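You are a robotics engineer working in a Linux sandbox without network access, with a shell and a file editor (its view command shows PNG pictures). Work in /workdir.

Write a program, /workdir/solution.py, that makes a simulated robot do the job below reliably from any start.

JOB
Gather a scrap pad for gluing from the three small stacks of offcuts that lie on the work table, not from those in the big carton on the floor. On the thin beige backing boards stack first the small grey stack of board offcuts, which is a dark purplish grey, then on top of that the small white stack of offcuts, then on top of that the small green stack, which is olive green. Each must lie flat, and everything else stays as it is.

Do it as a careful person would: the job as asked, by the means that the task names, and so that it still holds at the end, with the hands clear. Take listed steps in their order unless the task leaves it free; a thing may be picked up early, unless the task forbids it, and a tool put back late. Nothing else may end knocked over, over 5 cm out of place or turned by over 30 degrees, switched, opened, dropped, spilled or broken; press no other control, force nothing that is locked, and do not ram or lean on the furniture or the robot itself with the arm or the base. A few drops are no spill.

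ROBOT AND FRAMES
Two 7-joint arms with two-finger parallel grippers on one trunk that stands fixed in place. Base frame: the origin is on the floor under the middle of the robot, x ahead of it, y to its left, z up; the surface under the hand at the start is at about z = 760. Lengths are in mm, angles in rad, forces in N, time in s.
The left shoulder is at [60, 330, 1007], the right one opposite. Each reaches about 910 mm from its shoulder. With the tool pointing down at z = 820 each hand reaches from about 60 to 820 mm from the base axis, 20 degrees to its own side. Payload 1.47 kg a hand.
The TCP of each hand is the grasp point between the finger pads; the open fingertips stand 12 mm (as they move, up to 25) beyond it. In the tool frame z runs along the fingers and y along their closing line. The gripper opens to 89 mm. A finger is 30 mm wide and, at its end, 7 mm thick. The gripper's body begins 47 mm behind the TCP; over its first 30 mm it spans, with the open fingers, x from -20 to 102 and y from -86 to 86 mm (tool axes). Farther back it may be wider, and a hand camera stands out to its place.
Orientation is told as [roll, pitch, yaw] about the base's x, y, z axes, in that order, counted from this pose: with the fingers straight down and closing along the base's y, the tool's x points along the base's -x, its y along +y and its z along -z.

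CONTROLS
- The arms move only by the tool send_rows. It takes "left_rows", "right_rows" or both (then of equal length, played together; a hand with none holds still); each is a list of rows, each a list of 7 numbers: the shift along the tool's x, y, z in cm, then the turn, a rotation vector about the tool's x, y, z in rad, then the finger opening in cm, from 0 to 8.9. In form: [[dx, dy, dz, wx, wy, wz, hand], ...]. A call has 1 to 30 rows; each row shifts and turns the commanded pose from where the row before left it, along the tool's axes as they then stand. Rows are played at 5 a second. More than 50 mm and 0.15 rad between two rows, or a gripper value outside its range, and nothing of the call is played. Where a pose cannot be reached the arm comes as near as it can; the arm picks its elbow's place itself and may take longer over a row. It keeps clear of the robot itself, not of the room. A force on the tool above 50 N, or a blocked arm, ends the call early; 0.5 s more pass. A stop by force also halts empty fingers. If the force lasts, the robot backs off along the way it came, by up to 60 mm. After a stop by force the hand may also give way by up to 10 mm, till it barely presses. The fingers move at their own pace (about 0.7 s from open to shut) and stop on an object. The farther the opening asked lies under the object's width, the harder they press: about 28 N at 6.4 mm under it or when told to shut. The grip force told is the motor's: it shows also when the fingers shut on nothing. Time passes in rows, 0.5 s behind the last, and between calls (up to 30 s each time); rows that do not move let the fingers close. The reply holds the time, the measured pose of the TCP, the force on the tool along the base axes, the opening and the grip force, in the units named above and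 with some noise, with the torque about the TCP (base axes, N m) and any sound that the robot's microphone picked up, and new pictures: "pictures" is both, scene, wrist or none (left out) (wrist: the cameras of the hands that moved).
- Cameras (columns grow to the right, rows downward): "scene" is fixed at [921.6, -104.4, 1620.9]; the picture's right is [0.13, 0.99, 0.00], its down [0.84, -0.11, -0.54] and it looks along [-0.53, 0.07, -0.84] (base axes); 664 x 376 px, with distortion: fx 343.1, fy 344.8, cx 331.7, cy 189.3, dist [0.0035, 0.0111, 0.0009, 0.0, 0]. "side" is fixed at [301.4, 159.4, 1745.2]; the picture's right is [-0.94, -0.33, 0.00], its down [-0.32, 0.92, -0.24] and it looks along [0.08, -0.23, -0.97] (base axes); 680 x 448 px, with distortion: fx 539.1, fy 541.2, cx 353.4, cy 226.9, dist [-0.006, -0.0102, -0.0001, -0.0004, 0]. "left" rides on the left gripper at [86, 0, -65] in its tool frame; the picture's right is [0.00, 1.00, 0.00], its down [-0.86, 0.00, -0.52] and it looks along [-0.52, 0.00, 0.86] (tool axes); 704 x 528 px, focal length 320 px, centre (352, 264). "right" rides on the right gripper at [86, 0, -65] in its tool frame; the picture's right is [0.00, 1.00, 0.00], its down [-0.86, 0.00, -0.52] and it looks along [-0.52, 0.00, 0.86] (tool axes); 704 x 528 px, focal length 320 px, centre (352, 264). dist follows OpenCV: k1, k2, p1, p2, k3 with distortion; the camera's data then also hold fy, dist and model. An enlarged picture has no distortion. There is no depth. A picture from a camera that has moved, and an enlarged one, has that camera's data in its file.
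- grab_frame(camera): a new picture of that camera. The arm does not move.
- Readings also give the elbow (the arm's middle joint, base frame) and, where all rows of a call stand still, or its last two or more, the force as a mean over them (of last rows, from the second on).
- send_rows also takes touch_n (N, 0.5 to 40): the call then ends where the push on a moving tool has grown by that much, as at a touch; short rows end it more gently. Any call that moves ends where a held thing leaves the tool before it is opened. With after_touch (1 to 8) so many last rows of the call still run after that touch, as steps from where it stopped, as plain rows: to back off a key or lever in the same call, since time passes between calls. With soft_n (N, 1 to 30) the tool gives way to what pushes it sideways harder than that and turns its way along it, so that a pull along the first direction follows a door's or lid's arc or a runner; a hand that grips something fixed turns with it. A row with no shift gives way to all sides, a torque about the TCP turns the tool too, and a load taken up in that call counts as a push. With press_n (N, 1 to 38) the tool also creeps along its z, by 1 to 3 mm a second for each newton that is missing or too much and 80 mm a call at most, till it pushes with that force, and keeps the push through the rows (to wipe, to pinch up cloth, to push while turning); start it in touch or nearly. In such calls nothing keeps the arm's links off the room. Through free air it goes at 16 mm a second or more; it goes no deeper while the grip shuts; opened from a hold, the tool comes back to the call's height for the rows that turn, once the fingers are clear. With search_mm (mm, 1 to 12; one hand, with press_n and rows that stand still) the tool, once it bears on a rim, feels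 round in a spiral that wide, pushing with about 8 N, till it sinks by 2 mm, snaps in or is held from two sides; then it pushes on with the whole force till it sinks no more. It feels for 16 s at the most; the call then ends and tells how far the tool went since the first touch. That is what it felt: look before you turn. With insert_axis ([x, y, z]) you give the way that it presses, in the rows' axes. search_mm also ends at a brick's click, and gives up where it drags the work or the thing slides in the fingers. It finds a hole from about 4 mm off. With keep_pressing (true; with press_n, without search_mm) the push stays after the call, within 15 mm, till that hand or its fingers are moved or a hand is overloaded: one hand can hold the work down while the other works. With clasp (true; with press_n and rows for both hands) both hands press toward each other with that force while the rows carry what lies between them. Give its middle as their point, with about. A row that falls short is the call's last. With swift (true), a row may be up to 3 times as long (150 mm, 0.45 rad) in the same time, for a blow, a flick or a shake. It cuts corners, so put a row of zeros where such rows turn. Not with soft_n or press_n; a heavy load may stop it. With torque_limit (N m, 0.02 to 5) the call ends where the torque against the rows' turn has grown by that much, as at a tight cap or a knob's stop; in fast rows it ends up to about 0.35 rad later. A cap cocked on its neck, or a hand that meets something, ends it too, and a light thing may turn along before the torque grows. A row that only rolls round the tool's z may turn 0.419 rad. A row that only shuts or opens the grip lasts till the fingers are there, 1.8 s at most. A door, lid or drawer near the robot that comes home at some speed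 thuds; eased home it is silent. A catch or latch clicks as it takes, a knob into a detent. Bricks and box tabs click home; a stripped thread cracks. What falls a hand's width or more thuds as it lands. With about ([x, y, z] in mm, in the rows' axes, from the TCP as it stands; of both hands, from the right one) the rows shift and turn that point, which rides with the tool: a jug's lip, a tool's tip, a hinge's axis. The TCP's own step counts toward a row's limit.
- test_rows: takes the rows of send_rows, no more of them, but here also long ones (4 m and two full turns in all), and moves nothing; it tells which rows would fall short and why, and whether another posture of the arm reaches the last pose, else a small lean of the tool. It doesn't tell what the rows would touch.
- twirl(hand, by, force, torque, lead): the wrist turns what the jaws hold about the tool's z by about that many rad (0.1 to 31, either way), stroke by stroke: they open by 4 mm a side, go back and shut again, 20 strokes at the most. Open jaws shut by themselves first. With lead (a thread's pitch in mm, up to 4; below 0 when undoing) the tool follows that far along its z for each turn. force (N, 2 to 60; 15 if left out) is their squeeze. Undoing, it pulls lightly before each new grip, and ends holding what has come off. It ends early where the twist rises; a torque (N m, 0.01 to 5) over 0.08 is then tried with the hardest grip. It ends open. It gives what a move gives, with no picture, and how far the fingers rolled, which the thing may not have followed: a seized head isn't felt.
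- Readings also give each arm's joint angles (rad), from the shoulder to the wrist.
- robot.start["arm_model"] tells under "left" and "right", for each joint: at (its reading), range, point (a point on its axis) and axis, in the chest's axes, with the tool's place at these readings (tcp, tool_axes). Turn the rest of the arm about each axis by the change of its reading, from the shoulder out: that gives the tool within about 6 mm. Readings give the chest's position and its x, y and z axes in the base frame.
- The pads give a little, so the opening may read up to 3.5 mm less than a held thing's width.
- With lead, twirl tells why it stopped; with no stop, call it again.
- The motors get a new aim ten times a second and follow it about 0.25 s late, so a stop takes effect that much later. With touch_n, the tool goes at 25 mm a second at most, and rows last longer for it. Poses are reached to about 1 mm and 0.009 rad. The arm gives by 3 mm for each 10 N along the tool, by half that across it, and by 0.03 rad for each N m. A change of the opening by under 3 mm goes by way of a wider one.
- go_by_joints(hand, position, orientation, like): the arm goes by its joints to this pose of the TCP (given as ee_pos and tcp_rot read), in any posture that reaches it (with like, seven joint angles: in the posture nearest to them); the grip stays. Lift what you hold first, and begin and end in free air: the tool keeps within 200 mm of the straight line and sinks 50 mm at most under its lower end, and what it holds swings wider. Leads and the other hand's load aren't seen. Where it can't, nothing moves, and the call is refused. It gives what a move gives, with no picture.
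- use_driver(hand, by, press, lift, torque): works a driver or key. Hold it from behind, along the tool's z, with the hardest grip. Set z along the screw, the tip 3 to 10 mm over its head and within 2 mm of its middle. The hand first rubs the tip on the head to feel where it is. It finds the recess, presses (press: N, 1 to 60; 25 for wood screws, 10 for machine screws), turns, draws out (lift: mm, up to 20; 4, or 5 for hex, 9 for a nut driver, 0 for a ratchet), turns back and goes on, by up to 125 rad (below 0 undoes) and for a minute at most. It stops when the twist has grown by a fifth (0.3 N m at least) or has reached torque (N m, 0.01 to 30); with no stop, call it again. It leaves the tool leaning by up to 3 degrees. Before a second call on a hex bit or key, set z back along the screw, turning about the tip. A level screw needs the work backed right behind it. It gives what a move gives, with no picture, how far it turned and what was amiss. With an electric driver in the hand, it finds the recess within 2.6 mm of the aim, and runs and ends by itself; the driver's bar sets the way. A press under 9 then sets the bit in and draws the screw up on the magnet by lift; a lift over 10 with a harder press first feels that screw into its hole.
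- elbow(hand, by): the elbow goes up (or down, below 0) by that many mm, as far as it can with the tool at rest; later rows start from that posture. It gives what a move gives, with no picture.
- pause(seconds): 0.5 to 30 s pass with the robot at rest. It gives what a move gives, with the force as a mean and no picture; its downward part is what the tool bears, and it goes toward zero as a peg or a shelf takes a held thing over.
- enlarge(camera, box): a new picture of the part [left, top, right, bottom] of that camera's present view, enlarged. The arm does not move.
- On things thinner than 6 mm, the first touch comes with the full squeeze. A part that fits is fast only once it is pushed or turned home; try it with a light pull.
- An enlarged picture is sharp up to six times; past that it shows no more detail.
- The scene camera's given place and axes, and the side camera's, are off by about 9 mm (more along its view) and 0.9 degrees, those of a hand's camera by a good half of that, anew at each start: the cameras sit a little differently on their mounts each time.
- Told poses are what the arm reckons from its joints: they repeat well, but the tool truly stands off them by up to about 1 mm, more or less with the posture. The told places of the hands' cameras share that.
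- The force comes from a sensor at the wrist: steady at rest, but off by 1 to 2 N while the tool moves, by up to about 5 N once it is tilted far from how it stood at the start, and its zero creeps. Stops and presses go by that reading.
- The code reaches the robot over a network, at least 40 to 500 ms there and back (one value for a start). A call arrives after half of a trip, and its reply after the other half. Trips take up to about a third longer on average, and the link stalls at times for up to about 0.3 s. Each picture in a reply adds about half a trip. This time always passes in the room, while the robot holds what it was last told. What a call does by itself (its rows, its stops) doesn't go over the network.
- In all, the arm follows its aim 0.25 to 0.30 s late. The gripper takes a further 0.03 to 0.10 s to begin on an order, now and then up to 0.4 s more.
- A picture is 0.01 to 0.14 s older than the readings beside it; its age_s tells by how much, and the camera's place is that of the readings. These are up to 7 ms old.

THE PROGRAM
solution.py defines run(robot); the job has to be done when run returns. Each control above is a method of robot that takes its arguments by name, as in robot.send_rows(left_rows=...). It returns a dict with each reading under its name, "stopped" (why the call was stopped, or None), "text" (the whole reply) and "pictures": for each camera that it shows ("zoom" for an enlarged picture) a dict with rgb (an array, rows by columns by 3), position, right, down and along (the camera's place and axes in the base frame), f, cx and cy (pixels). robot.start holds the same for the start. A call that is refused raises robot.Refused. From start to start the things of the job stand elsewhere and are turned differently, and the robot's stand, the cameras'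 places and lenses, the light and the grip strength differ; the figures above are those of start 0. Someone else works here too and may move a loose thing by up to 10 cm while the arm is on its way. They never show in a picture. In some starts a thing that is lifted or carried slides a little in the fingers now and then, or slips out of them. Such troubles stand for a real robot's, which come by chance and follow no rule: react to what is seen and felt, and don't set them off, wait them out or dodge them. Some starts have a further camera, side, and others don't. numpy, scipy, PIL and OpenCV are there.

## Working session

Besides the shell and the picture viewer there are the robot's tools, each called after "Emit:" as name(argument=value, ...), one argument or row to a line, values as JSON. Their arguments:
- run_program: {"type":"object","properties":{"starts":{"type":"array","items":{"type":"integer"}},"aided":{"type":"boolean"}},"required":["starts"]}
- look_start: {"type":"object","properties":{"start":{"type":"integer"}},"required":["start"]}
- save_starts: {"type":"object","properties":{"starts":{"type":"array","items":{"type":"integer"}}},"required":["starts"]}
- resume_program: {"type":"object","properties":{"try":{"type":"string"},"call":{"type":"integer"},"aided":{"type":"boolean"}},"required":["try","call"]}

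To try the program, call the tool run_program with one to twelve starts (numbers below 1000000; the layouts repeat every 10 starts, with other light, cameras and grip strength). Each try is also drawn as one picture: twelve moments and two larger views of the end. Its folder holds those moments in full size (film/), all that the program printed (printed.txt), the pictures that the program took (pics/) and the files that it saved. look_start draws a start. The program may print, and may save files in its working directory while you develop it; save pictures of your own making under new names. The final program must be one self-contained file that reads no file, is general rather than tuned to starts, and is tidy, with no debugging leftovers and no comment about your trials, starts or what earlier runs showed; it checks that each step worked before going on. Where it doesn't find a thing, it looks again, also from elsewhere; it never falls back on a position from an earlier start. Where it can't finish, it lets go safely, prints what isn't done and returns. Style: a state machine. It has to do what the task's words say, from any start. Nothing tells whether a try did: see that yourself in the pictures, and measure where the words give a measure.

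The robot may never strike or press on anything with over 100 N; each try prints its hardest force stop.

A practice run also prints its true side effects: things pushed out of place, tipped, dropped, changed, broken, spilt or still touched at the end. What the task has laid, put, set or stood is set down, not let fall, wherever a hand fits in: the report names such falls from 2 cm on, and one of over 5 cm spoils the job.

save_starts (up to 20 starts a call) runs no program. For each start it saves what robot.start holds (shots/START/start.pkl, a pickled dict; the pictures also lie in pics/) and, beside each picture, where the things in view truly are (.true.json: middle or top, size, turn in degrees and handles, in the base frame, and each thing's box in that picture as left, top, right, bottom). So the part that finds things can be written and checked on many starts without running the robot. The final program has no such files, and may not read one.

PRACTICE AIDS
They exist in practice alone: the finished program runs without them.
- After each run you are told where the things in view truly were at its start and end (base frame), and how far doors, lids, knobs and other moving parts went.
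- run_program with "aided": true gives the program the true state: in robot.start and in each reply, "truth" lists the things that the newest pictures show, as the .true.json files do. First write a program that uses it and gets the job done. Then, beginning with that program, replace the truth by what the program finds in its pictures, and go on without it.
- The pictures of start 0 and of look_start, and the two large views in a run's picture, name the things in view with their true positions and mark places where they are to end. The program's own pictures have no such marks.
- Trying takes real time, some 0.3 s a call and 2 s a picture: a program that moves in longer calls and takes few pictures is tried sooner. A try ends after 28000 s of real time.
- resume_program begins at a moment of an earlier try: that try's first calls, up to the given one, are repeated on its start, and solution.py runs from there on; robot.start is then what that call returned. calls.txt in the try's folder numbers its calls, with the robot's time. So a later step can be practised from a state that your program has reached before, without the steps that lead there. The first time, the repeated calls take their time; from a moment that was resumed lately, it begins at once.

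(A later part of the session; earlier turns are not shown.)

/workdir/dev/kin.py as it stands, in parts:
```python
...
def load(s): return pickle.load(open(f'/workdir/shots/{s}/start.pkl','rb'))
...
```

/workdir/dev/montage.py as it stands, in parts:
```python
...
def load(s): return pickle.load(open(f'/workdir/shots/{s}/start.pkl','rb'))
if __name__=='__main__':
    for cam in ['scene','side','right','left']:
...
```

View /workdir/runs/002_start2/film.png

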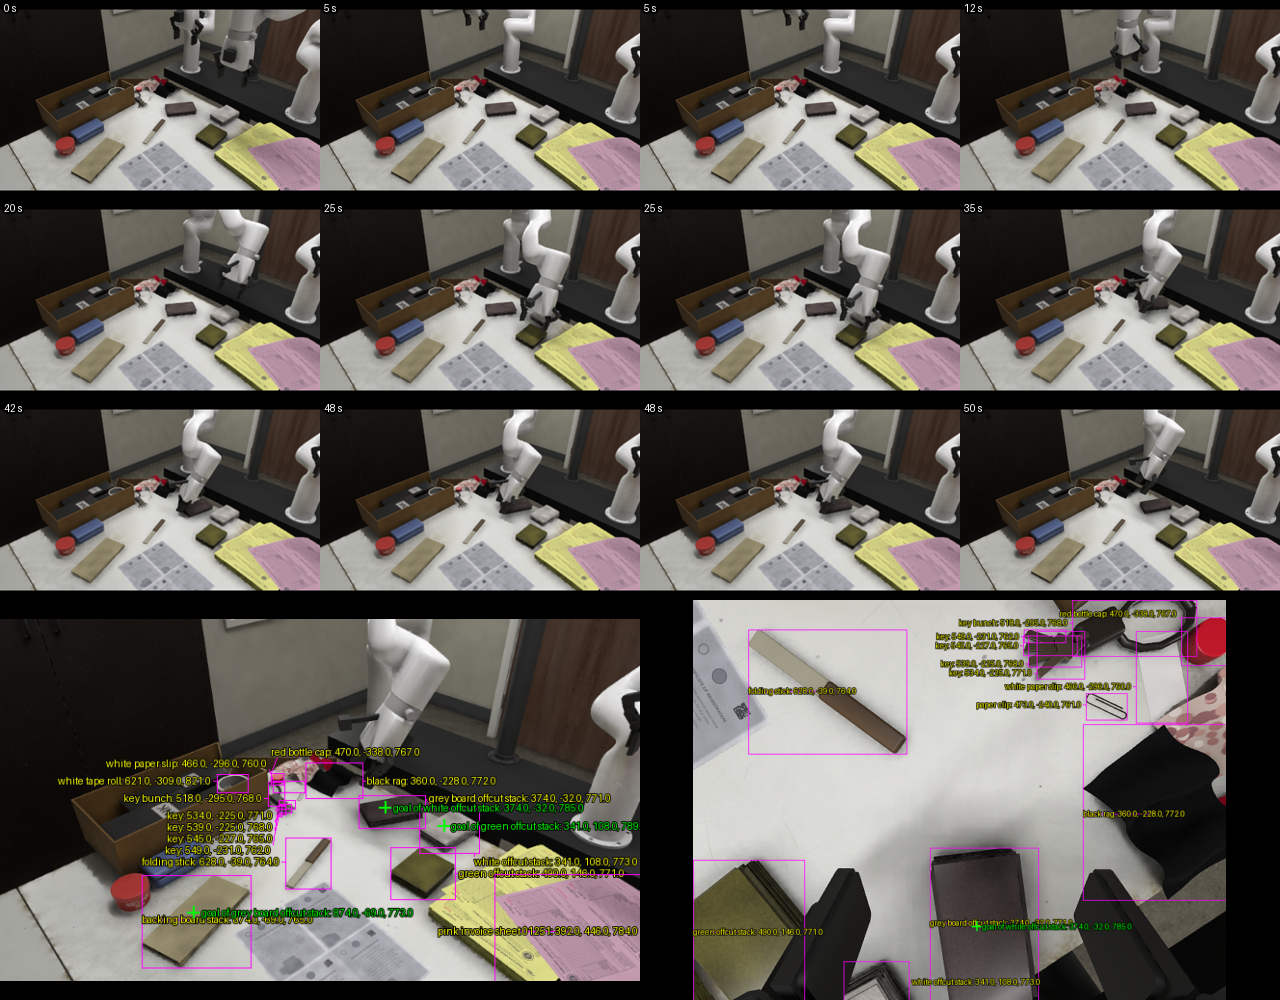

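```bash
cd /workdir; cat > dev/sheet.py <<'E'
import cv2,numpy as np,sys
def sheet(ims,out,cols=3,w=None,labels=None):
    L=[]
    for i,im in enumerate(ims):
        im=im.copy()
        if w: im=cv2.resize(im,(w,int(im.shape[0]*w/im.shape[1])),interpolation=cv2.INTER_AREA)
        if labels: cv2.putText(im,str(labels[i]),(4,16),0,0.5,(255,0,255),1)
        L.append(im)
    h=max(i.shape[0] for i in L); W=max(i.shape[1] for i in L)
    L=[np.pad(i,((0,h-i.shape[0]),(0,W-i.shape[1]),(0,0))) for i in L]
    while len(L)%cols: L.append(L[0]*0)
    cv2.imwrite(out,np.vstack([np.hstack(L[i:i+cols]) for i in range(0,len(L),cols)])[:,:,::-1])
if __name__=='__main__':
    fs=sys.argv[4:]; sheet([cv2.imread(f)[:,:,::-1] for f in fs],sys.argv[1],int(sys.argv[2]),int(sys.argv[3]),[f.split('/')[-1] for f in fs])
E
cd runs/002_start2/pics; python3 /workdir/dev/sheet.py /workdir/dev/a.png 3 600 006_right.png 008_right.png 016_right.png 019_right.png 021_right.png 027_right.png 030_right.png 032_right.png 036_right.png; python3 -c "
import pickle
for t,c,g in pickle.load(open('../log.pkl','rb')):
    print(t,[ (o['centre'],o['yaw']) for o in g['truth'] if 'grey' in o['name']], g['pictures'][c]['rgb'].shape)
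"
```

```text
clear [([446.0, -62.0, 771.0], -35.0)] (376, 664, 3)
zoom [([446.0, -62.0, 771.0], -35.0)] (377, 664, 3)
s1 [([446.0, -62.0, 771.0], -35.0)] (528, 704, 3)
s2 [([446.0, -62.0, 771.0], -35.0)] (528, 704, 3)
s3 [([446.0, -62.0, 771.0], -35.0)] (528, 704, 3)
s4 [([446.0, -62.0, 771.0], -35.0)] (528, 704, 3)
s5 [([446.0, -62.0, 771.0], -35.0)] (528, 704, 3)
white_hi [([446.0, -62.0, 771.0], -35.0)] (528, 704, 3)
white_lo [([446.0, -62.0, 771.0], -35.0)] (528, 704, 3)Traceback (most recent call last):
  File "<string>", line 4, in <module>
    print(t,[ (o['centre'],o['yaw']) for o in g['truth'] if 'grey' in o['name']], g['pictures'][c]['rgb'].shape)
                           ~^^^^^^^
KeyError: 'yaw'
```

View /workdir/dev/a.png

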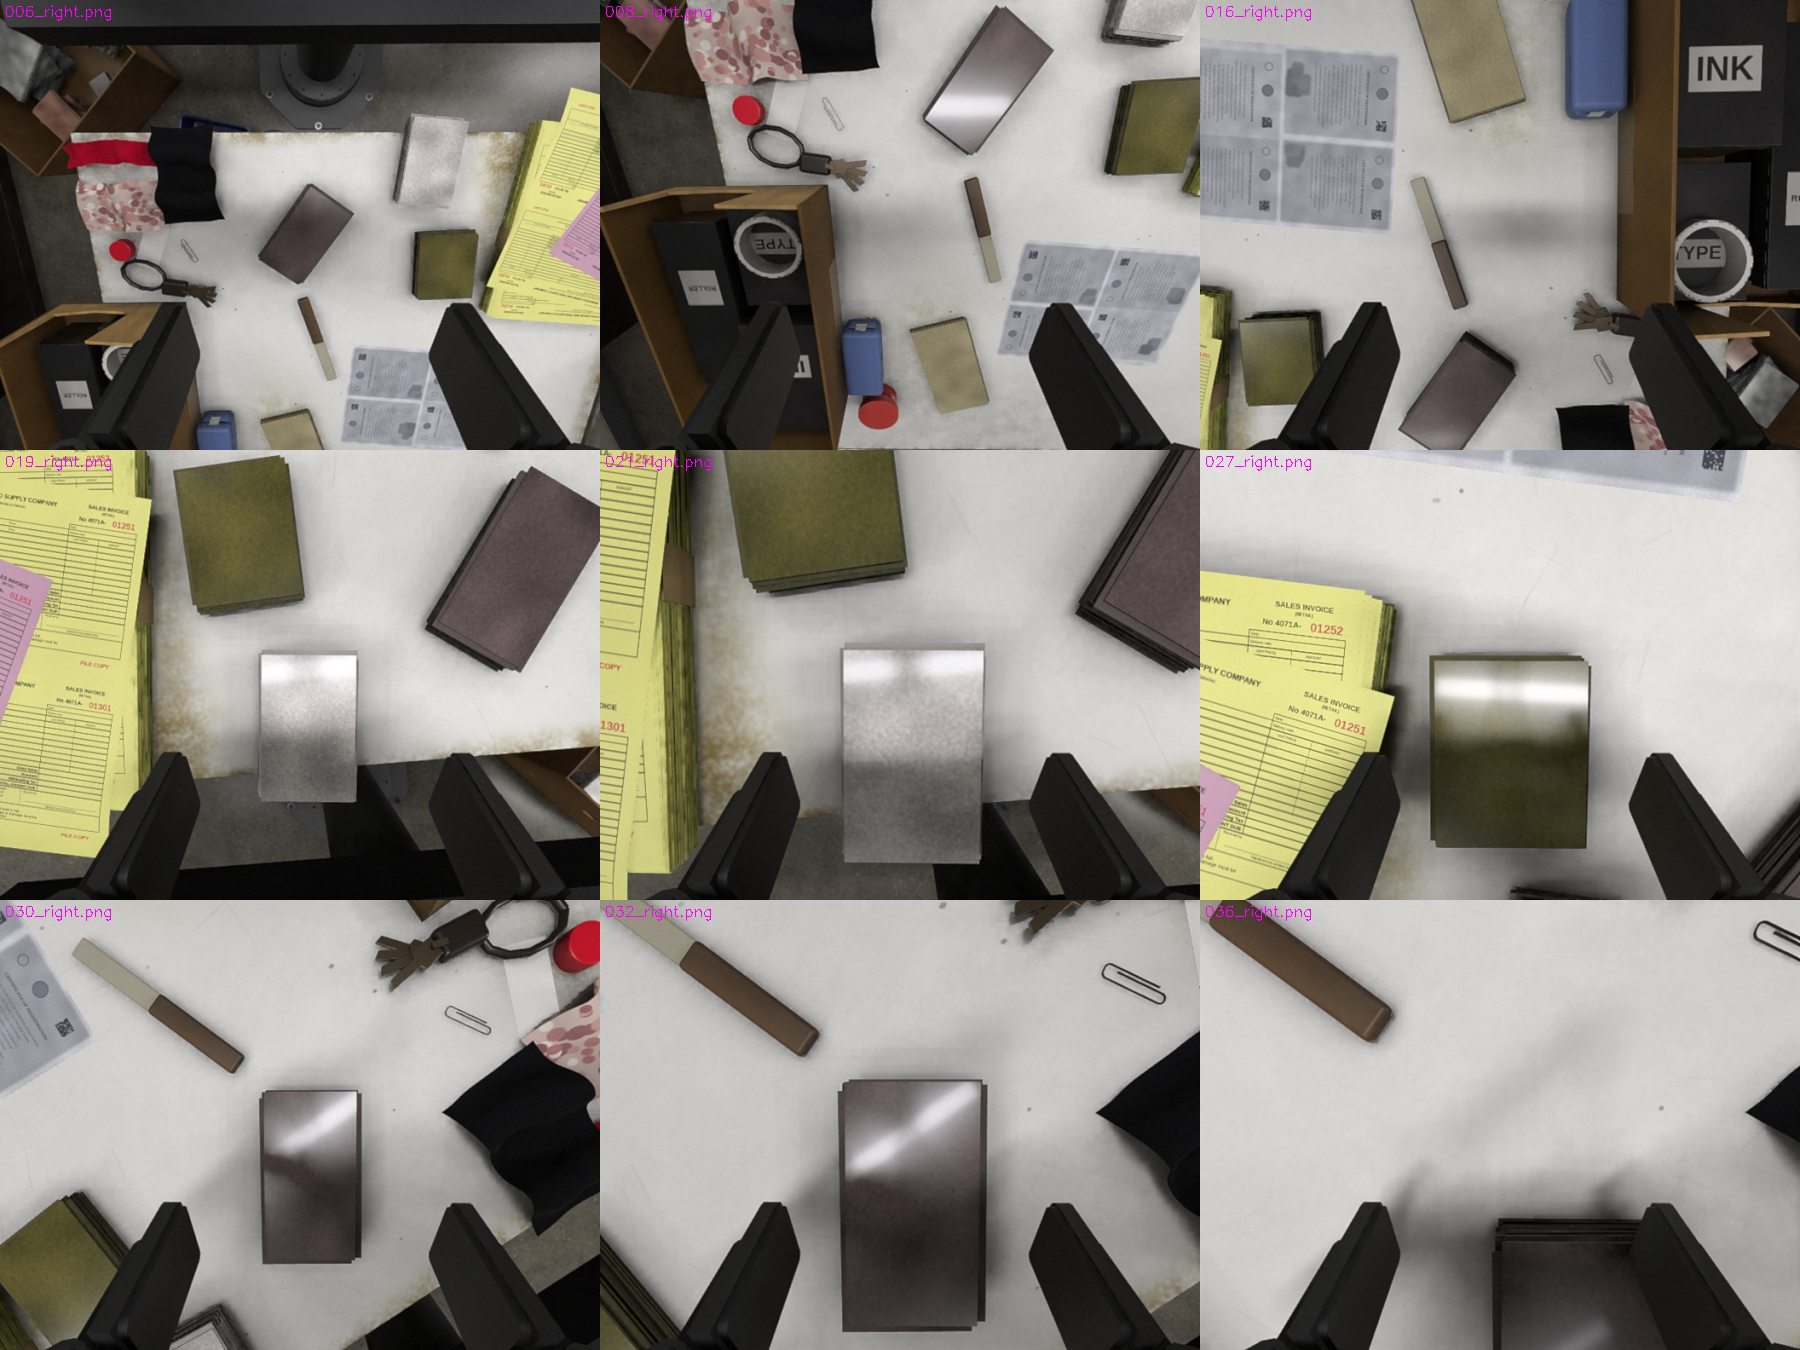

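```bash
cd /workdir/runs/002_start2; python3 -c "
import pickle
seen={}
for t,c,g in pickle.load(open('log.pkl','rb')):
    for o in g['truth']:
        if 'grey board' in o['name']: print(t,o['centre'],o['yaw'],o['tilt'])
        seen.setdefault(o['name'],o)
for n,o in seen.items():
    if 'sheet' not in n: print({k:v for k,v in o.items() if k not in('box','own_corners')})
"; cat calls.txt | tail -14; cat pics/004_zoom.json; ls film
```

```text
clear [446.0, -62.0, 771.0] -35.0 0
zoom [446.0, -62.0, 771.0] -35.0 0
s1 [446.0, -62.0, 771.0] -35.0 0
s2 [446.0, -62.0, 771.0] -35.0 0
s3 [446.0, -62.0, 771.0] -35.0 0
s4 [446.0, -62.0, 771.0] -35.0 0
s5 [446.0, -62.0, 771.0] -35.0 0
white_hi [446.0, -62.0, 771.0] -35.0 0
white_lo [446.0, -62.0, 771.0] -35.0 0
green_hi [446.0, -62.0, 771.0] -35.0 0
green_lo [446.0, -62.0, 771.0] -35.0 0
grey _hi [446.0, -62.0, 771.0] -35.0 0
grey _lo [446.0, -62.0, 771.0] -35.0 0
at [374.0, -48.0, 771.0] -35.0 0
shut [384.0, -17.0, 771.0] -15.0 0
held [383.0, -17.0, 771.0] -15.0 0
{'name': 'grey board offcut stack', 'centre': [446.0, -62.0, 771.0], 'size': [130.0, 70.0, 22.0], 'yaw': -35.0, 'tilt': 0, 'foot_top_z': [760.0, 782.0]}
{'name': 'backing board stack', 'centre': [874.0, -69.0, 765.0], 'size': [88.0, 190.0, 10.0], 'yaw': 107.0, 'tilt': 0, 'foot_top_z': [760.0, 770.0]}
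{'name': 'white offcut stack', 'centre': [341.0, 108.0, 773.0], 'size': [110.0, 70.0, 26.0], 'yaw': -5.0, 'tilt': 0, 'foot_top_z': [760.0, 786.0]}
{'name': 'green offcut stack', 'centre': [490.0, 146.0, 771.0], 'size': [80.0, 100.0, 22.0], 'yaw': -87.0, 'tilt': 0, 'foot_top_z': [760.0, 782.0]}
{'name': 'red rag', 'centre': [328.0, -333.0, 770.0], 'corners': [[349.0, -399.0, 765.0], [347.0, -267.0, 766.0], [314.0, -262.0, 762.0], [320.0, -404.0, 762.0]], 'top_z': 784.0, 'lies_open': 0.68}
{'name': 'black rag', 'centre': [360.0, -228.0, 772.0], 'corners': [[431.0, -271.0, 764.0], [424.0, -180.0, 761.0], [287.0, -189.0, 757.0], [291.0, -275.0, 763.0]], 'top_z': 791.0, 'lies_open': 0.67}
{'name': 'flowered rag', 'centre': [402.0, -347.0, 759.0], 'corners': [[435.0, -398.0, 735.0], [437.0, -263.0, 763.0], [363.0, -263.0, 767.0], [358.0, -396.0, 707.0]], 'top_z': 793.0, 'lies_open': 0.55}
{'name': 'red bottle cap', 'centre': [470.0, -338.0, 767.0], 'size': [34.0, 33.0, 14.0], 'yaw': -90.0, 'tilt': 0, 'foot_top_z': [760.0, 774.0]}
{'name': 'banded yellow invoice bundle 01257', 'centre': [438.0, 337.0, 777.0], 'size': [219.0, 279.0, 11.0], 'yaw': -96.0, 'tilt': 0, 'foot_top_z': [772.0, 783.0]}
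{'name': 'banded yellow invoice bundle 01401', 'centre': [439.0, 338.0, 766.0], 'size': [219.0, 279.0, 12.0], 'yaw': -96.0, 'tilt': 0, 'foot_top_z': [760.0, 772.0]}
{'name': 'white tape roll', 'centre': [621.0, -309.0, 821.0], 'size': [78.0, 78.0, 24.0], 'yaw': -90.0, 'tilt': 0, 'foot_top_z': [809.0, 833.0]}
{'name': 'key', 'centre': [534.0, -225.0, 771.0], 'moves': 'turns', 'axis': [0.0, 0.0, 1.0], 'pivot': [536.0, -241.0, 771.0], 'now': 0.0, 'shut_open': [0.0, 40.0]}
{'name': 'black type box lid', 'centre': [646.0, -312.0, 800.0], 'size': [105.0, 140.0, 17.0], 'yaw': -89.0, 'tilt': 0, 'foot_top_z': [792.0, 809.0]}
{'name': 'folding stick', 'centre': [628.0, -39.0, 764.0], 'size': [19.0, 163.0, 9.0], 'yaw': -72.0, 'tilt': 0, 'foot_top_z': [760.0, 769.0]}
{'name': 'paper clip', 'centre': [473.0, -240.0, 761.0], 'size': [41.0, 10.0, 1.0], 'yaw': -150.0, 'tilt': 0, 'foot_top_z': [760.0, 761.0]}
{'name': 'key bunch', 'centre': [518.0, -295.0, 768.0], 'size': [118.0, 55.0, 17.0], 'yaw': -108.0, 'tilt': 0, 'foot_top_z': [759.0, 776.0]}
{'name': 'white paper slip', 'centre': [466.0, -296.0, 760.0], 'corners': [[508.0, -293.0, 760.0], [438.0, -265.0, 760.0], [425.0, -299.0, 760.0], [494.0, -327.0, 760.0]], 'top_z': 760.0, 'lies_open': 1.0}
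{'name': 'blue case lid', 'centre': [836.0, -214.0, 793.0], 'handles': [[773.0, -215.0, 791.0]], 'moves': 'turns', 'axis': [-0.02, 1.0, 0.0], 'pivot': [898.0, -213.0, 784.0], 'now': -0.0, 'shut_open': [0.0, 110.0]}
30 29.6 s send_rows
31 34.7 s send_rows
32 34.7 s grab_frame
33 35.8 s send_rows
34 36.5 s send_rows
35 42.1 s send_rows
36 42.1 s grab_frame
37 43.2 s send_rows
38 43.3 s grab_frame
39 44.9 s pause
40 45.8 s send_rows
41 47.1 s send_rows
42 48.2 s send_rows
43 49.6 s send_rows
{"position": [1137.8, 535.1, 1427.9], "right": [-0.7193, 0.6947, 0.0], "down": [0.3853, 0.3989, -0.8321], "along": [-0.5781, -0.5985, -0.5546], "f": 755.1, "cx": 342.0, "cy": 134.6, "age_s": 0.123}00_0s.png
01_5s.png
02_5s.png
03_12s.png
04_20s.png
05_25s.png
06_25s.png
07_35s.png
08_42s.png
09_48s.png
10_48s.png
11_50s.png
```

```bash
cd /workdir/runs/002_start2/pics; python3 /workdir/dev/sheet.py /workdir/dev/a.png 2 664 003_scene.png 004_zoom.png 012_right.png 014_right.png
```

```text
(no output)
```

View /workdir/dev/a.png

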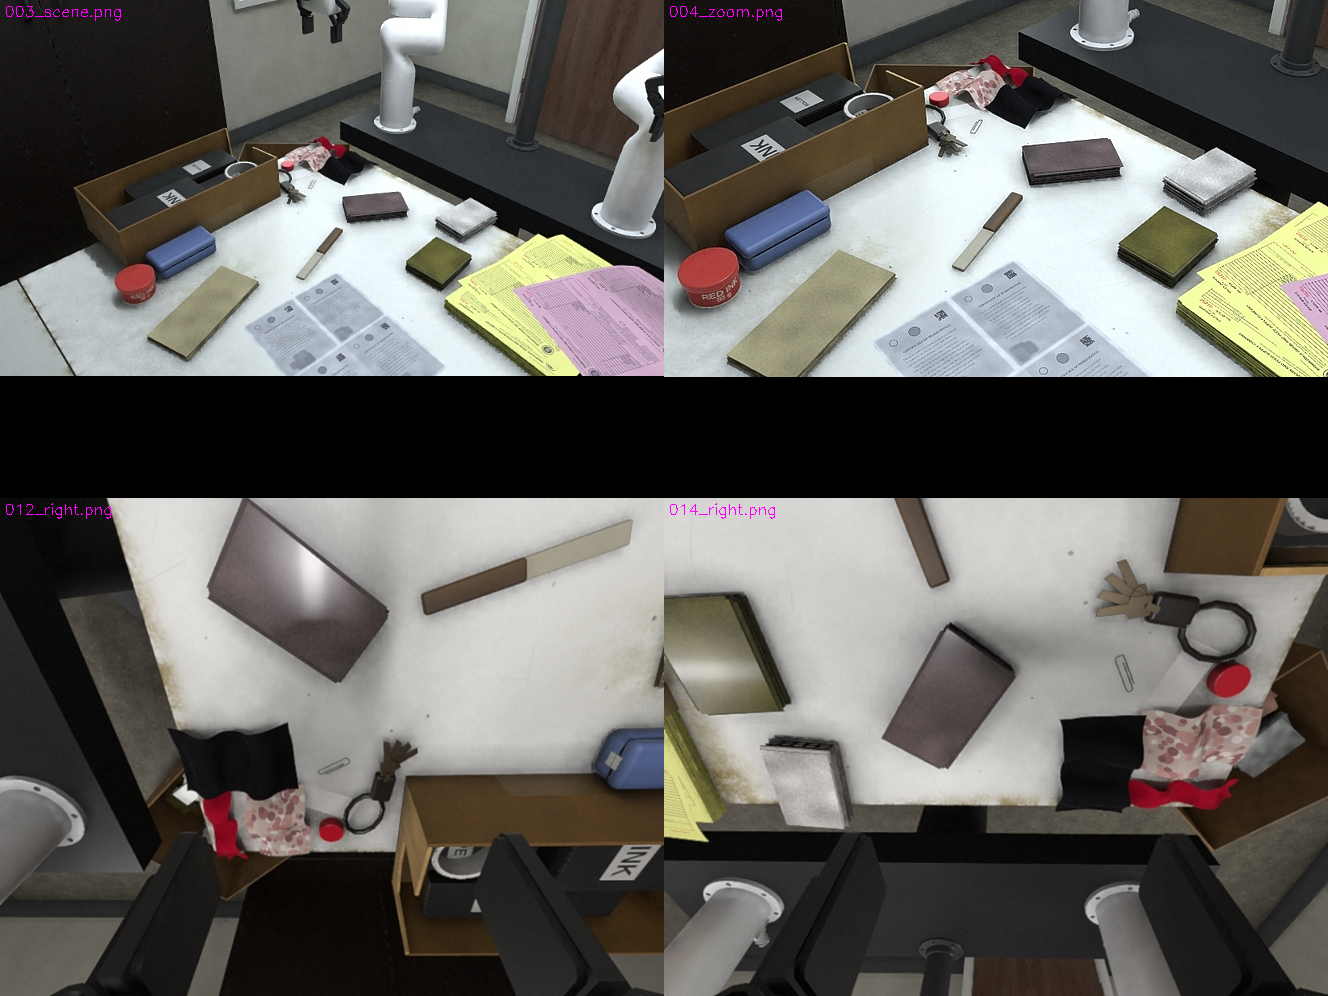

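```bash
cd /workdir; cat > solution.py <<'E'
import numpy as np, pickle, time
from scipy.spatial.transform import Rotation as Rot
R0=np.diag([-1.,1,-1])
def wrap(a): return (a+np.pi)%(2*np.pi)-np.pi
def rz(a): return Rot.from_rotvec([0,0,a]).as_matrix()
def tool(p,heading,lean):
    T=np.eye(4); T[:3,:3]=Rot.from_euler('ZY',[heading+np.pi,lean]).as_matrix()@R0; T[:3,3]=p; return T
class Arm:
    def __init__(s,robot,name,state):
        s.robot,s.name,s.state=robot,name,state; s.side=1 if name=='left' else -1; s.sh=np.array([60,330*s.side,1007.]); s.w=89
    def pose(s):
        r=s.state['r']; T=np.eye(4); T[:3,3]=r[s.name+'_ee_pos']; T[:3,:3]=Rot.from_euler('xyz',r[s.name+'_tcp_rot']).as_matrix()@R0; return T
    def heading(s,T,near=0):
        az=np.arctan2(*(T[:2,3]-s.sh[:2])[::-1]); h=np.arctan2(T[0,1],-T[1,1])
        h=np.arctan2(-T[0,1],T[1,1])+np.pi
        return az+near+wrap(h-az-near)
    def rows(s,B,step=45,turn=0.14):
        A=s.pose(); dh=s.heading(B)-s.heading(A,s.side*s.state['r'][s.name+'_joint angles'][6])
        rest=Rot.from_matrix(A[:3,:3].T@rz(-dh)@B[:3,:3]).as_rotvec(); d=B[:3,3]-A[:3,3]
        n=int(np.ceil(max(1,np.linalg.norm(d)/step,(abs(dh)+np.linalg.norm(rest))/turn))); R=A[:3,:3]; out=[]
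        for i in range(1,n+1):
            N=rz(dh*i/n)@A[:3,:3]@Rot.from_rotvec(rest*i/n).as_matrix()
            out.append([*map(float,R.T@d/n/10),*map(float,Rot.from_matrix(R.T@N).as_rotvec()),s.w/10]); R=N
        return out+[[0]*6+[s.w/10]]*2
    def move(s,B):
        rw=s.rows(B)
        for i in range(0,len(rw),30): r=s.state['r']=s.robot.send_rows(**{s.name+'_rows':rw[i:i+30]})
        print(s.name,np.round(B[:3,3]-r[s.name+'_ee_pos'],1),r[s.name+'_joint angles'],r[s.name+'_elbow'],r['stopped'])
def run(robot):
    st={'r':robot.start}; L=Arm(robot,'left',st); R=Arm(robot,'right',st); log=[]; d=np.radians
    L.move(tool([330,430,1080],d(-120),0))
    def snap(tag):
        g=robot.grab_frame(camera='right'); log.append((tag,g['pictures']['right'],st['r'],g['truth']))
    for x,y,h,t in [(400,-40,180,17),(600,-170,170,14),(580,-30,90,12),(760,-130,10,28),(560,0,10,8),(480,-150,-70,12)]:
        R.move(tool([x,y,1060],d(h),d(t))); snap('survey')
    T={o['name']:o for o in robot.start['truth']}
    for n in ['grey board offcut stack','white offcut stack','green offcut stack']:
        o=T[n]; c=np.array(o['centre']); ya=d(o['yaw']+(90 if o['size'][1]>o['size'][0] else 0)); az=np.arctan2(c[1]+330,c[0]-60)
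        ya=az+wrap(2*(ya-az))/2
        R.move(tool([c[0],c[1],900],ya,d(20))); snap(n[:5])
        R.move(tool([c[0],c[1],840],ya,d(20))); snap(n[:5])
        R.move(tool([c[0],c[1],900],ya,d(20)))
    pickle.dump((robot.start,log),open('log.pkl','wb'))
E
```

```text
(no output)
```

Emit:
run_program(
  starts=[20,21,22,23,24,25,26,27,28,29],
  aided=true,
)

```text
start 20: the program ran to its end; ended at 41 s after 28 calls; force stops 0; side effects: none; picture: runs/003_start20/film.png
truly, at the start (base frame, mm): grey board offcut stack middle [456.0, -208.0, 771.0], turned 15.0 degrees; backing board stack middle [665.0, -176.0, 765.0], turned -99.0 degrees; white offcut stack middle [335.0, 111.0, 773.0], turned -179.0 degrees; green offcut stack middle [417.0, -7.0, 771.0], turned 0.0 degrees; yellow invoice sheet 01256 middle [389.0, 287.0, 783.0], its own corners [[261.0, 408.0, 783.0], [240.0, 193.0, 783.0], [518.0, 166.0, 783.0], [538.0, 381.0, 783.0]], 100% lying open; yellow invoice sheet 01255 middle [388.0, 288.0, 783.0], its own corners [[259.0, 408.0, 783.0], [240.0, 193.0, 783.0], [518.0, 168.0, 783.0], [536.0, 383.0, 783.0]], 100% lying open; yellow invoice sheet 01254 middle [389.0, 289.0, 784.0], its own corners [[260.0, 409.0, 784.0], [240.0, 194.0, 784.0], [518.0, 168.0, 784.0], [538.0, 384.0, 784.0]], 100% lying open; yellow invoice sheet 01253 middle [389.0, 290.0, 784.0], its own corners [[259.0, 409.0, 784.0], [241.0, 193.0, 784.0], [519.0, 171.0, 784.0], [537.0, 386.0, 784.0]], 100% lying open; yellow invoice sheet 01252 middle [390.0, 292.0, 784.0], its own corners [[258.0, 409.0, 784.0], [243.0, 194.0, 784.0], [522.0, 174.0, 784.0], [537.0, 390.0, 784.0]], 100% lying open; banded yellow invoice bundle 01257 middle [388.0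, 287.0, 777.0], turned -96.0 degrees; banded yellow invoice bundle 01401 middle [389.0, 288.0, 766.0], turned -96.0 degrees; yellow invoice sheet 01251 middle [359.0, 296.0, 784.0], its own corners [[250.0, 434.0, 784.0], [198.0, 225.0, 777.0], [468.0, 158.0, 785.0], [520.0, 367.0, 785.0]], 100% lying open; folding stick middle [578.0, -89.0, 764.0], turned -72.0 degrees; key middle [484.0, -275.0, 771.0], turned to 0.0 degrees (shut 0.0, open 40.0); paper clip middle [423.0, -290.0, 761.0], turned -150.0 degrees; black rag middle [310.0, -278.0, 772.0], its own corners [[241.0, -325.0, 763.0], [381.0, -321.0, 764.0], [374.0, -230.0, 761.0], [237.0, -239.0, 757.0]], 67% lying open
truly, at the end (base frame, mm): grey board offcut stack middle [456.0, -208.0, 771.0], turned 15.0 degrees; backing board stack middle [665.0, -176.0, 765.0], turned -99.0 degrees; white offcut stack middle [335.0, 111.0, 773.0], turned -179.0 degrees; green offcut stack middle [417.0, -7.0, 771.0], turned 0.0 degrees; folding stick middle [578.0, -89.0, 764.0], turned -72.0 degrees; pink invoice sheet 01251 middle [342.0, 396.0, 784.0], its own corners [[267.0, 556.0, 785.0], [172.0, 363.0, 765.0], [417.0, 236.0, 785.0], [515.0, 429.0, 783.0]], 100% lying open; key middle [484.0, -275.0, 771.0], turned to 0.0 degrees (shut 0.0, open 40.0); key middle [489.0, -275.0, 768.0], turned to 0.0 degrees (shut 0.0, open 60.0); key middle [495.0, -277.0, 765.0], turned to 0.0 degrees (shut 0.0, open 80.0); paper clip middle [423.0, -290.0, 761.0], turned -150.0 degrees; key middle [499.0, -281.0, 762.0], turned to 0.0 degrees (shut 0.0, open 100.0); black rag middle [310.0, -278.0, 772.0], its own corners [[241.0, -325.0, 763.0], [381.0, -321.0, 764.0], [374.0, -230.0, 761.0], [237.0, -239.0, 757.0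]], 67% lying open; yellow invoice sheet 01256 middle [389.0, 287.0, 783.0], its own corners [[261.0, 408.0, 783.0], [240.0, 193.0, 783.0], [518.0, 166.0, 783.0], [538.0, 381.0, 783.0]], 100% lying open; yellow invoice sheet 01255 middle [388.0, 288.0, 783.0], its own corners [[259.0, 408.0, 783.0], [240.0, 193.0, 783.0], [518.0, 168.0, 783.0], [536.0, 383.0, 783.0]], 100% lying open; yellow invoice sheet 01254 middle [389.0, 289.0, 784.0], its own corners [[260.0, 409.0, 784.0], [240.0, 194.0, 784.0], [518.0, 168.0, 784.0], [538.0, 384.0, 784.0]], 100% lying open; banded yellow invoice bundle 01257 middle [388.0, 287.0, 777.0], turned -96.0 degrees
truly, parts that move: key turns from 0 (shut) to 40 (open) degrees: 0 at the start, 0 to 0 on the way, 0 at the end; key turns from 0 (shut) to 40 (open) degrees: 0 at the start, 0 to 0 on the way, 0 at the end; key turns from 0 (shut) to 60 (open) degrees: 0 at the start, 0 to 0 on the way, 0 at the end; key turns from 0 (shut) to 80 (open) degrees: 0 at the start, 0 to 0 on the way, 0 at the end; key turns from 0 (shut) to 100 (open) degrees: 0 at the start, 0 to 0 on the way, 0 at the end; blue case lid turns from 0 (shut) to 110 (open) degrees: -0 at the start, -0 to -0 on the way, -0 at the end
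left [ 0.2  0.2 -0.2] [0.058, -0.681, -0.278, 2.279, -0.173, 1.527, -2.248] [-83.8, 353.1, 1266.1] None
right [ 0.1 -0.6 -0.2] [1.541, 0.175, -1.025, 1.63, 0.29, 1.684, -2.644] [106.9, -254.0, 1291.0] None
right [0.2 0.9 0.5] [0.698, 0.73, -0.937, 0.918, 0.618, 1.951, -2.962] [255.0, -221.9, 1205.0] None
right [-0.3 -0.7 -0.3] [1.239, 0.661, -1.246, 1.293, 0.829, 1.581, -1.477] [170.1, -163.1, 1228.1] None
right [ 0.7 -0.1  0.3] [1.0, 0.946, -1.372, 1.175, 1.084, 1.183, -0.335] [234.9, -153.1, 1169.9] None
right [-0.9  0.7 -0.5] [1.496, 0.862, -1.555, 1.333, 0.878, 1.574, -0.058] [129.1, -112.1, 1197.0] None
right [ 0.3 -0.4  1. ] [1.747, 1.093, -1.998, 1.787, 0.815, 1.717, 0.962] [63.1, -75.1, 1160.9] None
right [ 0.1  0.5 -0.2] [2.161, 0.899, -1.902, 2.569, 1.199, 0.913, -0.787] [-19.9, -120.8, 1203.0] None
right [ 0.3 -0.6 -0.4] [2.059, 0.827, -1.674, 2.599, 1.384, 0.754, -0.902] [7.1, -117.9, 1208.8] None
right [-0.3 -0.3  0. ] [2.168, 0.881, -1.904, 2.569, 1.189, 0.897, -0.789] [-20.0, -123.9, 1207.0] None
right [-1.1 -0.4  2.1] [2.423, 0.881, -1.501, 2.087, 0.766, 0.899, 0.559] [-77.0, -140.0, 1191.1] None
right [ 0.  -0.5 -0.5] [2.358, 0.902, -1.351, 2.135, 0.864, 0.761, 0.534] [-72.0, -125.9, 1180.0] None
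right [-0.2  0.2 -0.3] [2.429, 0.871, -1.51, 2.094, 0.768, 0.897, 0.557] [-77.0, -143.0, 1193.0] None
right [ 0.5  0.9 -0.1] [2.466, 0.005, -1.812, 2.32, 0.463, 0.653, -1.258] [99.8, -297.0, 1299.9] None
right [ 0.6 -0.5 -0.1] [2.697, -0.279, -2.037, 2.381, 0.084, 0.429, -1.03] [173.9, -332.1, 1282.1] None
right [ 0.1  0.1 -0.1] [2.402, -0.021, -1.749, 2.314, 0.429, 0.653, -1.243] [105.9, -302.1, 1300.0] None

start 21: the program ran to its end; ended at 35 s after 28 calls; force stops 0; side effects: none; picture: runs/003_start21/film.png
truly, at the start (base frame, mm): grey board offcut stack middle [470.0, -1.0, 771.0], turned 169.0 degrees; backing board stack middle [670.0, -142.0, 765.0], turned -92.0 degrees; white offcut stack middle [394.0, 121.0, 773.0], turned 179.0 degrees; green offcut stack middle [601.0, 144.0, 771.0], turned -117.0 degrees; black rag middle [410.0, -228.0, 772.0], its own corners [[341.0, -275.0, 763.0], [481.0, -271.0, 764.0], [474.0, -180.0, 761.0], [337.0, -189.0, 757.0]], 67% lying open; paper clip middle [523.0, -240.0, 761.0], turned -150.0 degrees; key middle [584.0, -225.0, 771.0], turned to 0.0 degrees (shut 0.0, open 40.0); key middle [589.0, -225.0, 768.0], turned to 0.0 degrees (shut 0.0, open 60.0); key middle [595.0, -227.0, 765.0], turned to 0.0 degrees (shut 0.0, open 80.0); white paper slip middle [516.0, -296.0, 760.0], its own corners [[488.0, -265.0, 760.0], [475.0, -299.0, 760.0], [544.0, -327.0, 760.0], [558.0, -293.0, 760.0]], 100% lying open; key middle [599.0, -231.0, 762.0], turned to 0.0 degrees (shut 0.0, open 100.0); key bunch middle [568.0, -295.0, 768.0], turned -108.0 degrees; red rag middle [378.0, -333.0, 770.0], its own corners [[364.0, -262.0, 762.0], [370.0, -404.0, 762.0], [399.0, -399.0,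 765.0], [397.0, -267.0, 766.0]], 68% lying open; red bottle cap middle [520.0, -338.0, 767.0], turned -90.0 degrees; flowered rag middle [452.0, -347.0, 759.0], its own corners [[413.0, -263.0, 767.0], [408.0, -396.0, 707.0], [485.0, -394.0, 698.0], [487.0, -263.0, 763.0]], 55% lying open; folding stick middle [678.0, -39.0, 764.0], turned -72.0 degrees
truly, at the end (base frame, mm): grey board offcut stack middle [470.0, -1.0, 771.0], turned 169.0 degrees; backing board stack middle [670.0, -142.0, 765.0], turned -92.0 degrees; white offcut stack middle [394.0, 121.0, 773.0], turned 179.0 degrees; green offcut stack middle [601.0, 144.0, 771.0], turned -117.0 degrees; folding stick middle [678.0, -39.0, 764.0], turned -72.0 degrees; grey photocopy sheet middle [805.0, 149.0, 760.0], its own corners [[710.0, 294.0, 760.0], [689.0, 21.0, 760.0], [900.0, 4.0, 760.0], [921.0, 277.0, 764.0]], 100% lying open; yellow invoice sheet 01256 middle [489.0, 337.0, 783.0], its own corners [[361.0, 458.0, 783.0], [340.0, 243.0, 783.0], [618.0, 216.0, 783.0], [638.0, 431.0, 783.0]], 100% lying open; yellow invoice sheet 01255 middle [488.0, 338.0, 783.0], its own corners [[359.0, 458.0, 783.0], [340.0, 243.0, 783.0], [618.0, 218.0, 783.0], [636.0, 433.0, 783.0]], 100% lying open; yellow invoice sheet 01254 middle [489.0, 339.0, 784.0], its own corners [[360.0, 459.0, 784.0], [340.0, 244.0, 784.0], [618.0, 218.0, 784.0], [638.0, 434.0, 784.0]], 100% lying open; yellow invoice sheet 01253 middle [489.0, 340.0, 784.0], its own corners [[359.0, 459.0, 784.0], [341.0, 243.0, 784.0], [619.0, 221.0, 784.0], [637.0, 436.0, 784.0]], 100% lying open; yellow invoice sheet 01252 middle [490.0, 342.0, 784.0], its own corners [[358.0, 459.0, 784.0], [343.0, 244.0, 784.0], [622.0, 224.0, 784.0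], [637.0, 440.0, 784.0]], 100% lying open; banded yellow invoice bundle 01257 middle [488.0, 337.0, 777.0], turned -96.0 degrees; banded yellow invoice bundle 01401 middle [489.0, 338.0, 766.0], turned -96.0 degrees; yellow invoice sheet 01251 middle [459.0, 346.0, 784.0], its own corners [[350.0, 484.0, 784.0], [298.0, 275.0, 777.0], [568.0, 208.0, 785.0], [620.0, 417.0, 785.0]], 100% lying open; pink invoice sheet 01251 middle [442.0, 446.0, 784.0], its own corners [[367.0, 606.0, 785.0], [272.0, 413.0, 765.0], [517.0, 286.0, 785.0], [615.0, 479.0, 783.0]], 100% lying open; pink invoice sheet 01252 middle [450.0, 616.0, 784.0], its own corners [[310.0, 723.0, 780.0], [312.0, 507.0, 779.0], [591.0, 509.0, 785.0], [589.0, 725.0, 785.0]], 100% lying open
truly, parts that move: key turns from 0 (shut) to 40 (open) degrees: 0 at the start, 0 to 0 on the way, 0 at the end; key turns from 0 (shut) to 60 (open) degrees: 0 at the start, 0 to 0 on the way, 0 at the end; key turns from 0 (shut) to 80 (open) degrees: 0 at the start, 0 to 0 on the way, 0 at the end; key turns from 0 (shut) to 100 (open) degrees: 0 at the start, 0 to 0 on the way, 0 at the end; blue case lid turns from 0 (shut) to 110 (open) degrees: -0 at the start, -0 to -0 on the way, -0 at the end; key turns from 0 (shut) to 40 (open) degrees: 0 at the start, 0 to 0 on the way, 0 at the end
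left [ 0.4 -0.5  0.7] [0.236, -0.726, -0.394, 2.279, -0.253, 1.546, -2.152] [-88.9, 387.0, 1258.0] None
right [ 0.3  0.2 -0.2] [0.855, 0.099, -0.26, 1.637, 0.19, 1.66, -2.559] [122.1, -279.0, 1293.8] None
right [0.1 0.6 0.2] [0.442, 0.595, -0.361, 0.951, 0.281, 1.854, -2.803] [252.8, -258.9, 1222.0] None
right [ 0.  -0.6 -0.5] [0.888, 0.401, -0.581, 1.342, 0.419, 1.393, -1.281] [180.0, -228.0, 1259.1] None
right [0.4 0.2 0.6] [0.82, 0.682, -0.841, 1.201, 0.562, 0.981, -0.152] [232.9, -202.1, 1213.1] None
right [-0.7  0.4  0.2] [1.307, 0.473, -0.956, 1.384, 0.354, 1.34, 0.201] [143.1, -186.0, 1254.1] None
right [ 0.3  0.  -0.7] [2.197, 0.3, -1.854, 1.85, 0.079, 1.374, 1.538] [58.1, -242.0, 1290.9] None
right [0.6 0.1 0.3] [1.862, 0.319, -1.148, 2.159, 0.026, 0.642, 0.937] [74.1, -207.9, 1278.1] None
right [-0.5  0.3 -0.4] [1.712, 0.443, -0.977, 2.203, 0.145, 0.49, 0.888] [81.9, -172.7, 1258.8] None
right [ 0.2 -0.1  0.3] [1.854, 0.318, -1.138, 2.157, 0.003, 0.641, 0.956] [74.0, -208.8, 1278.2] None
right [ 0.2 -0.9 -0.2] [1.918, 0.435, -0.976, 1.988, 0.086, 0.716, 0.979] [50.0, -173.9, 1260.0] None
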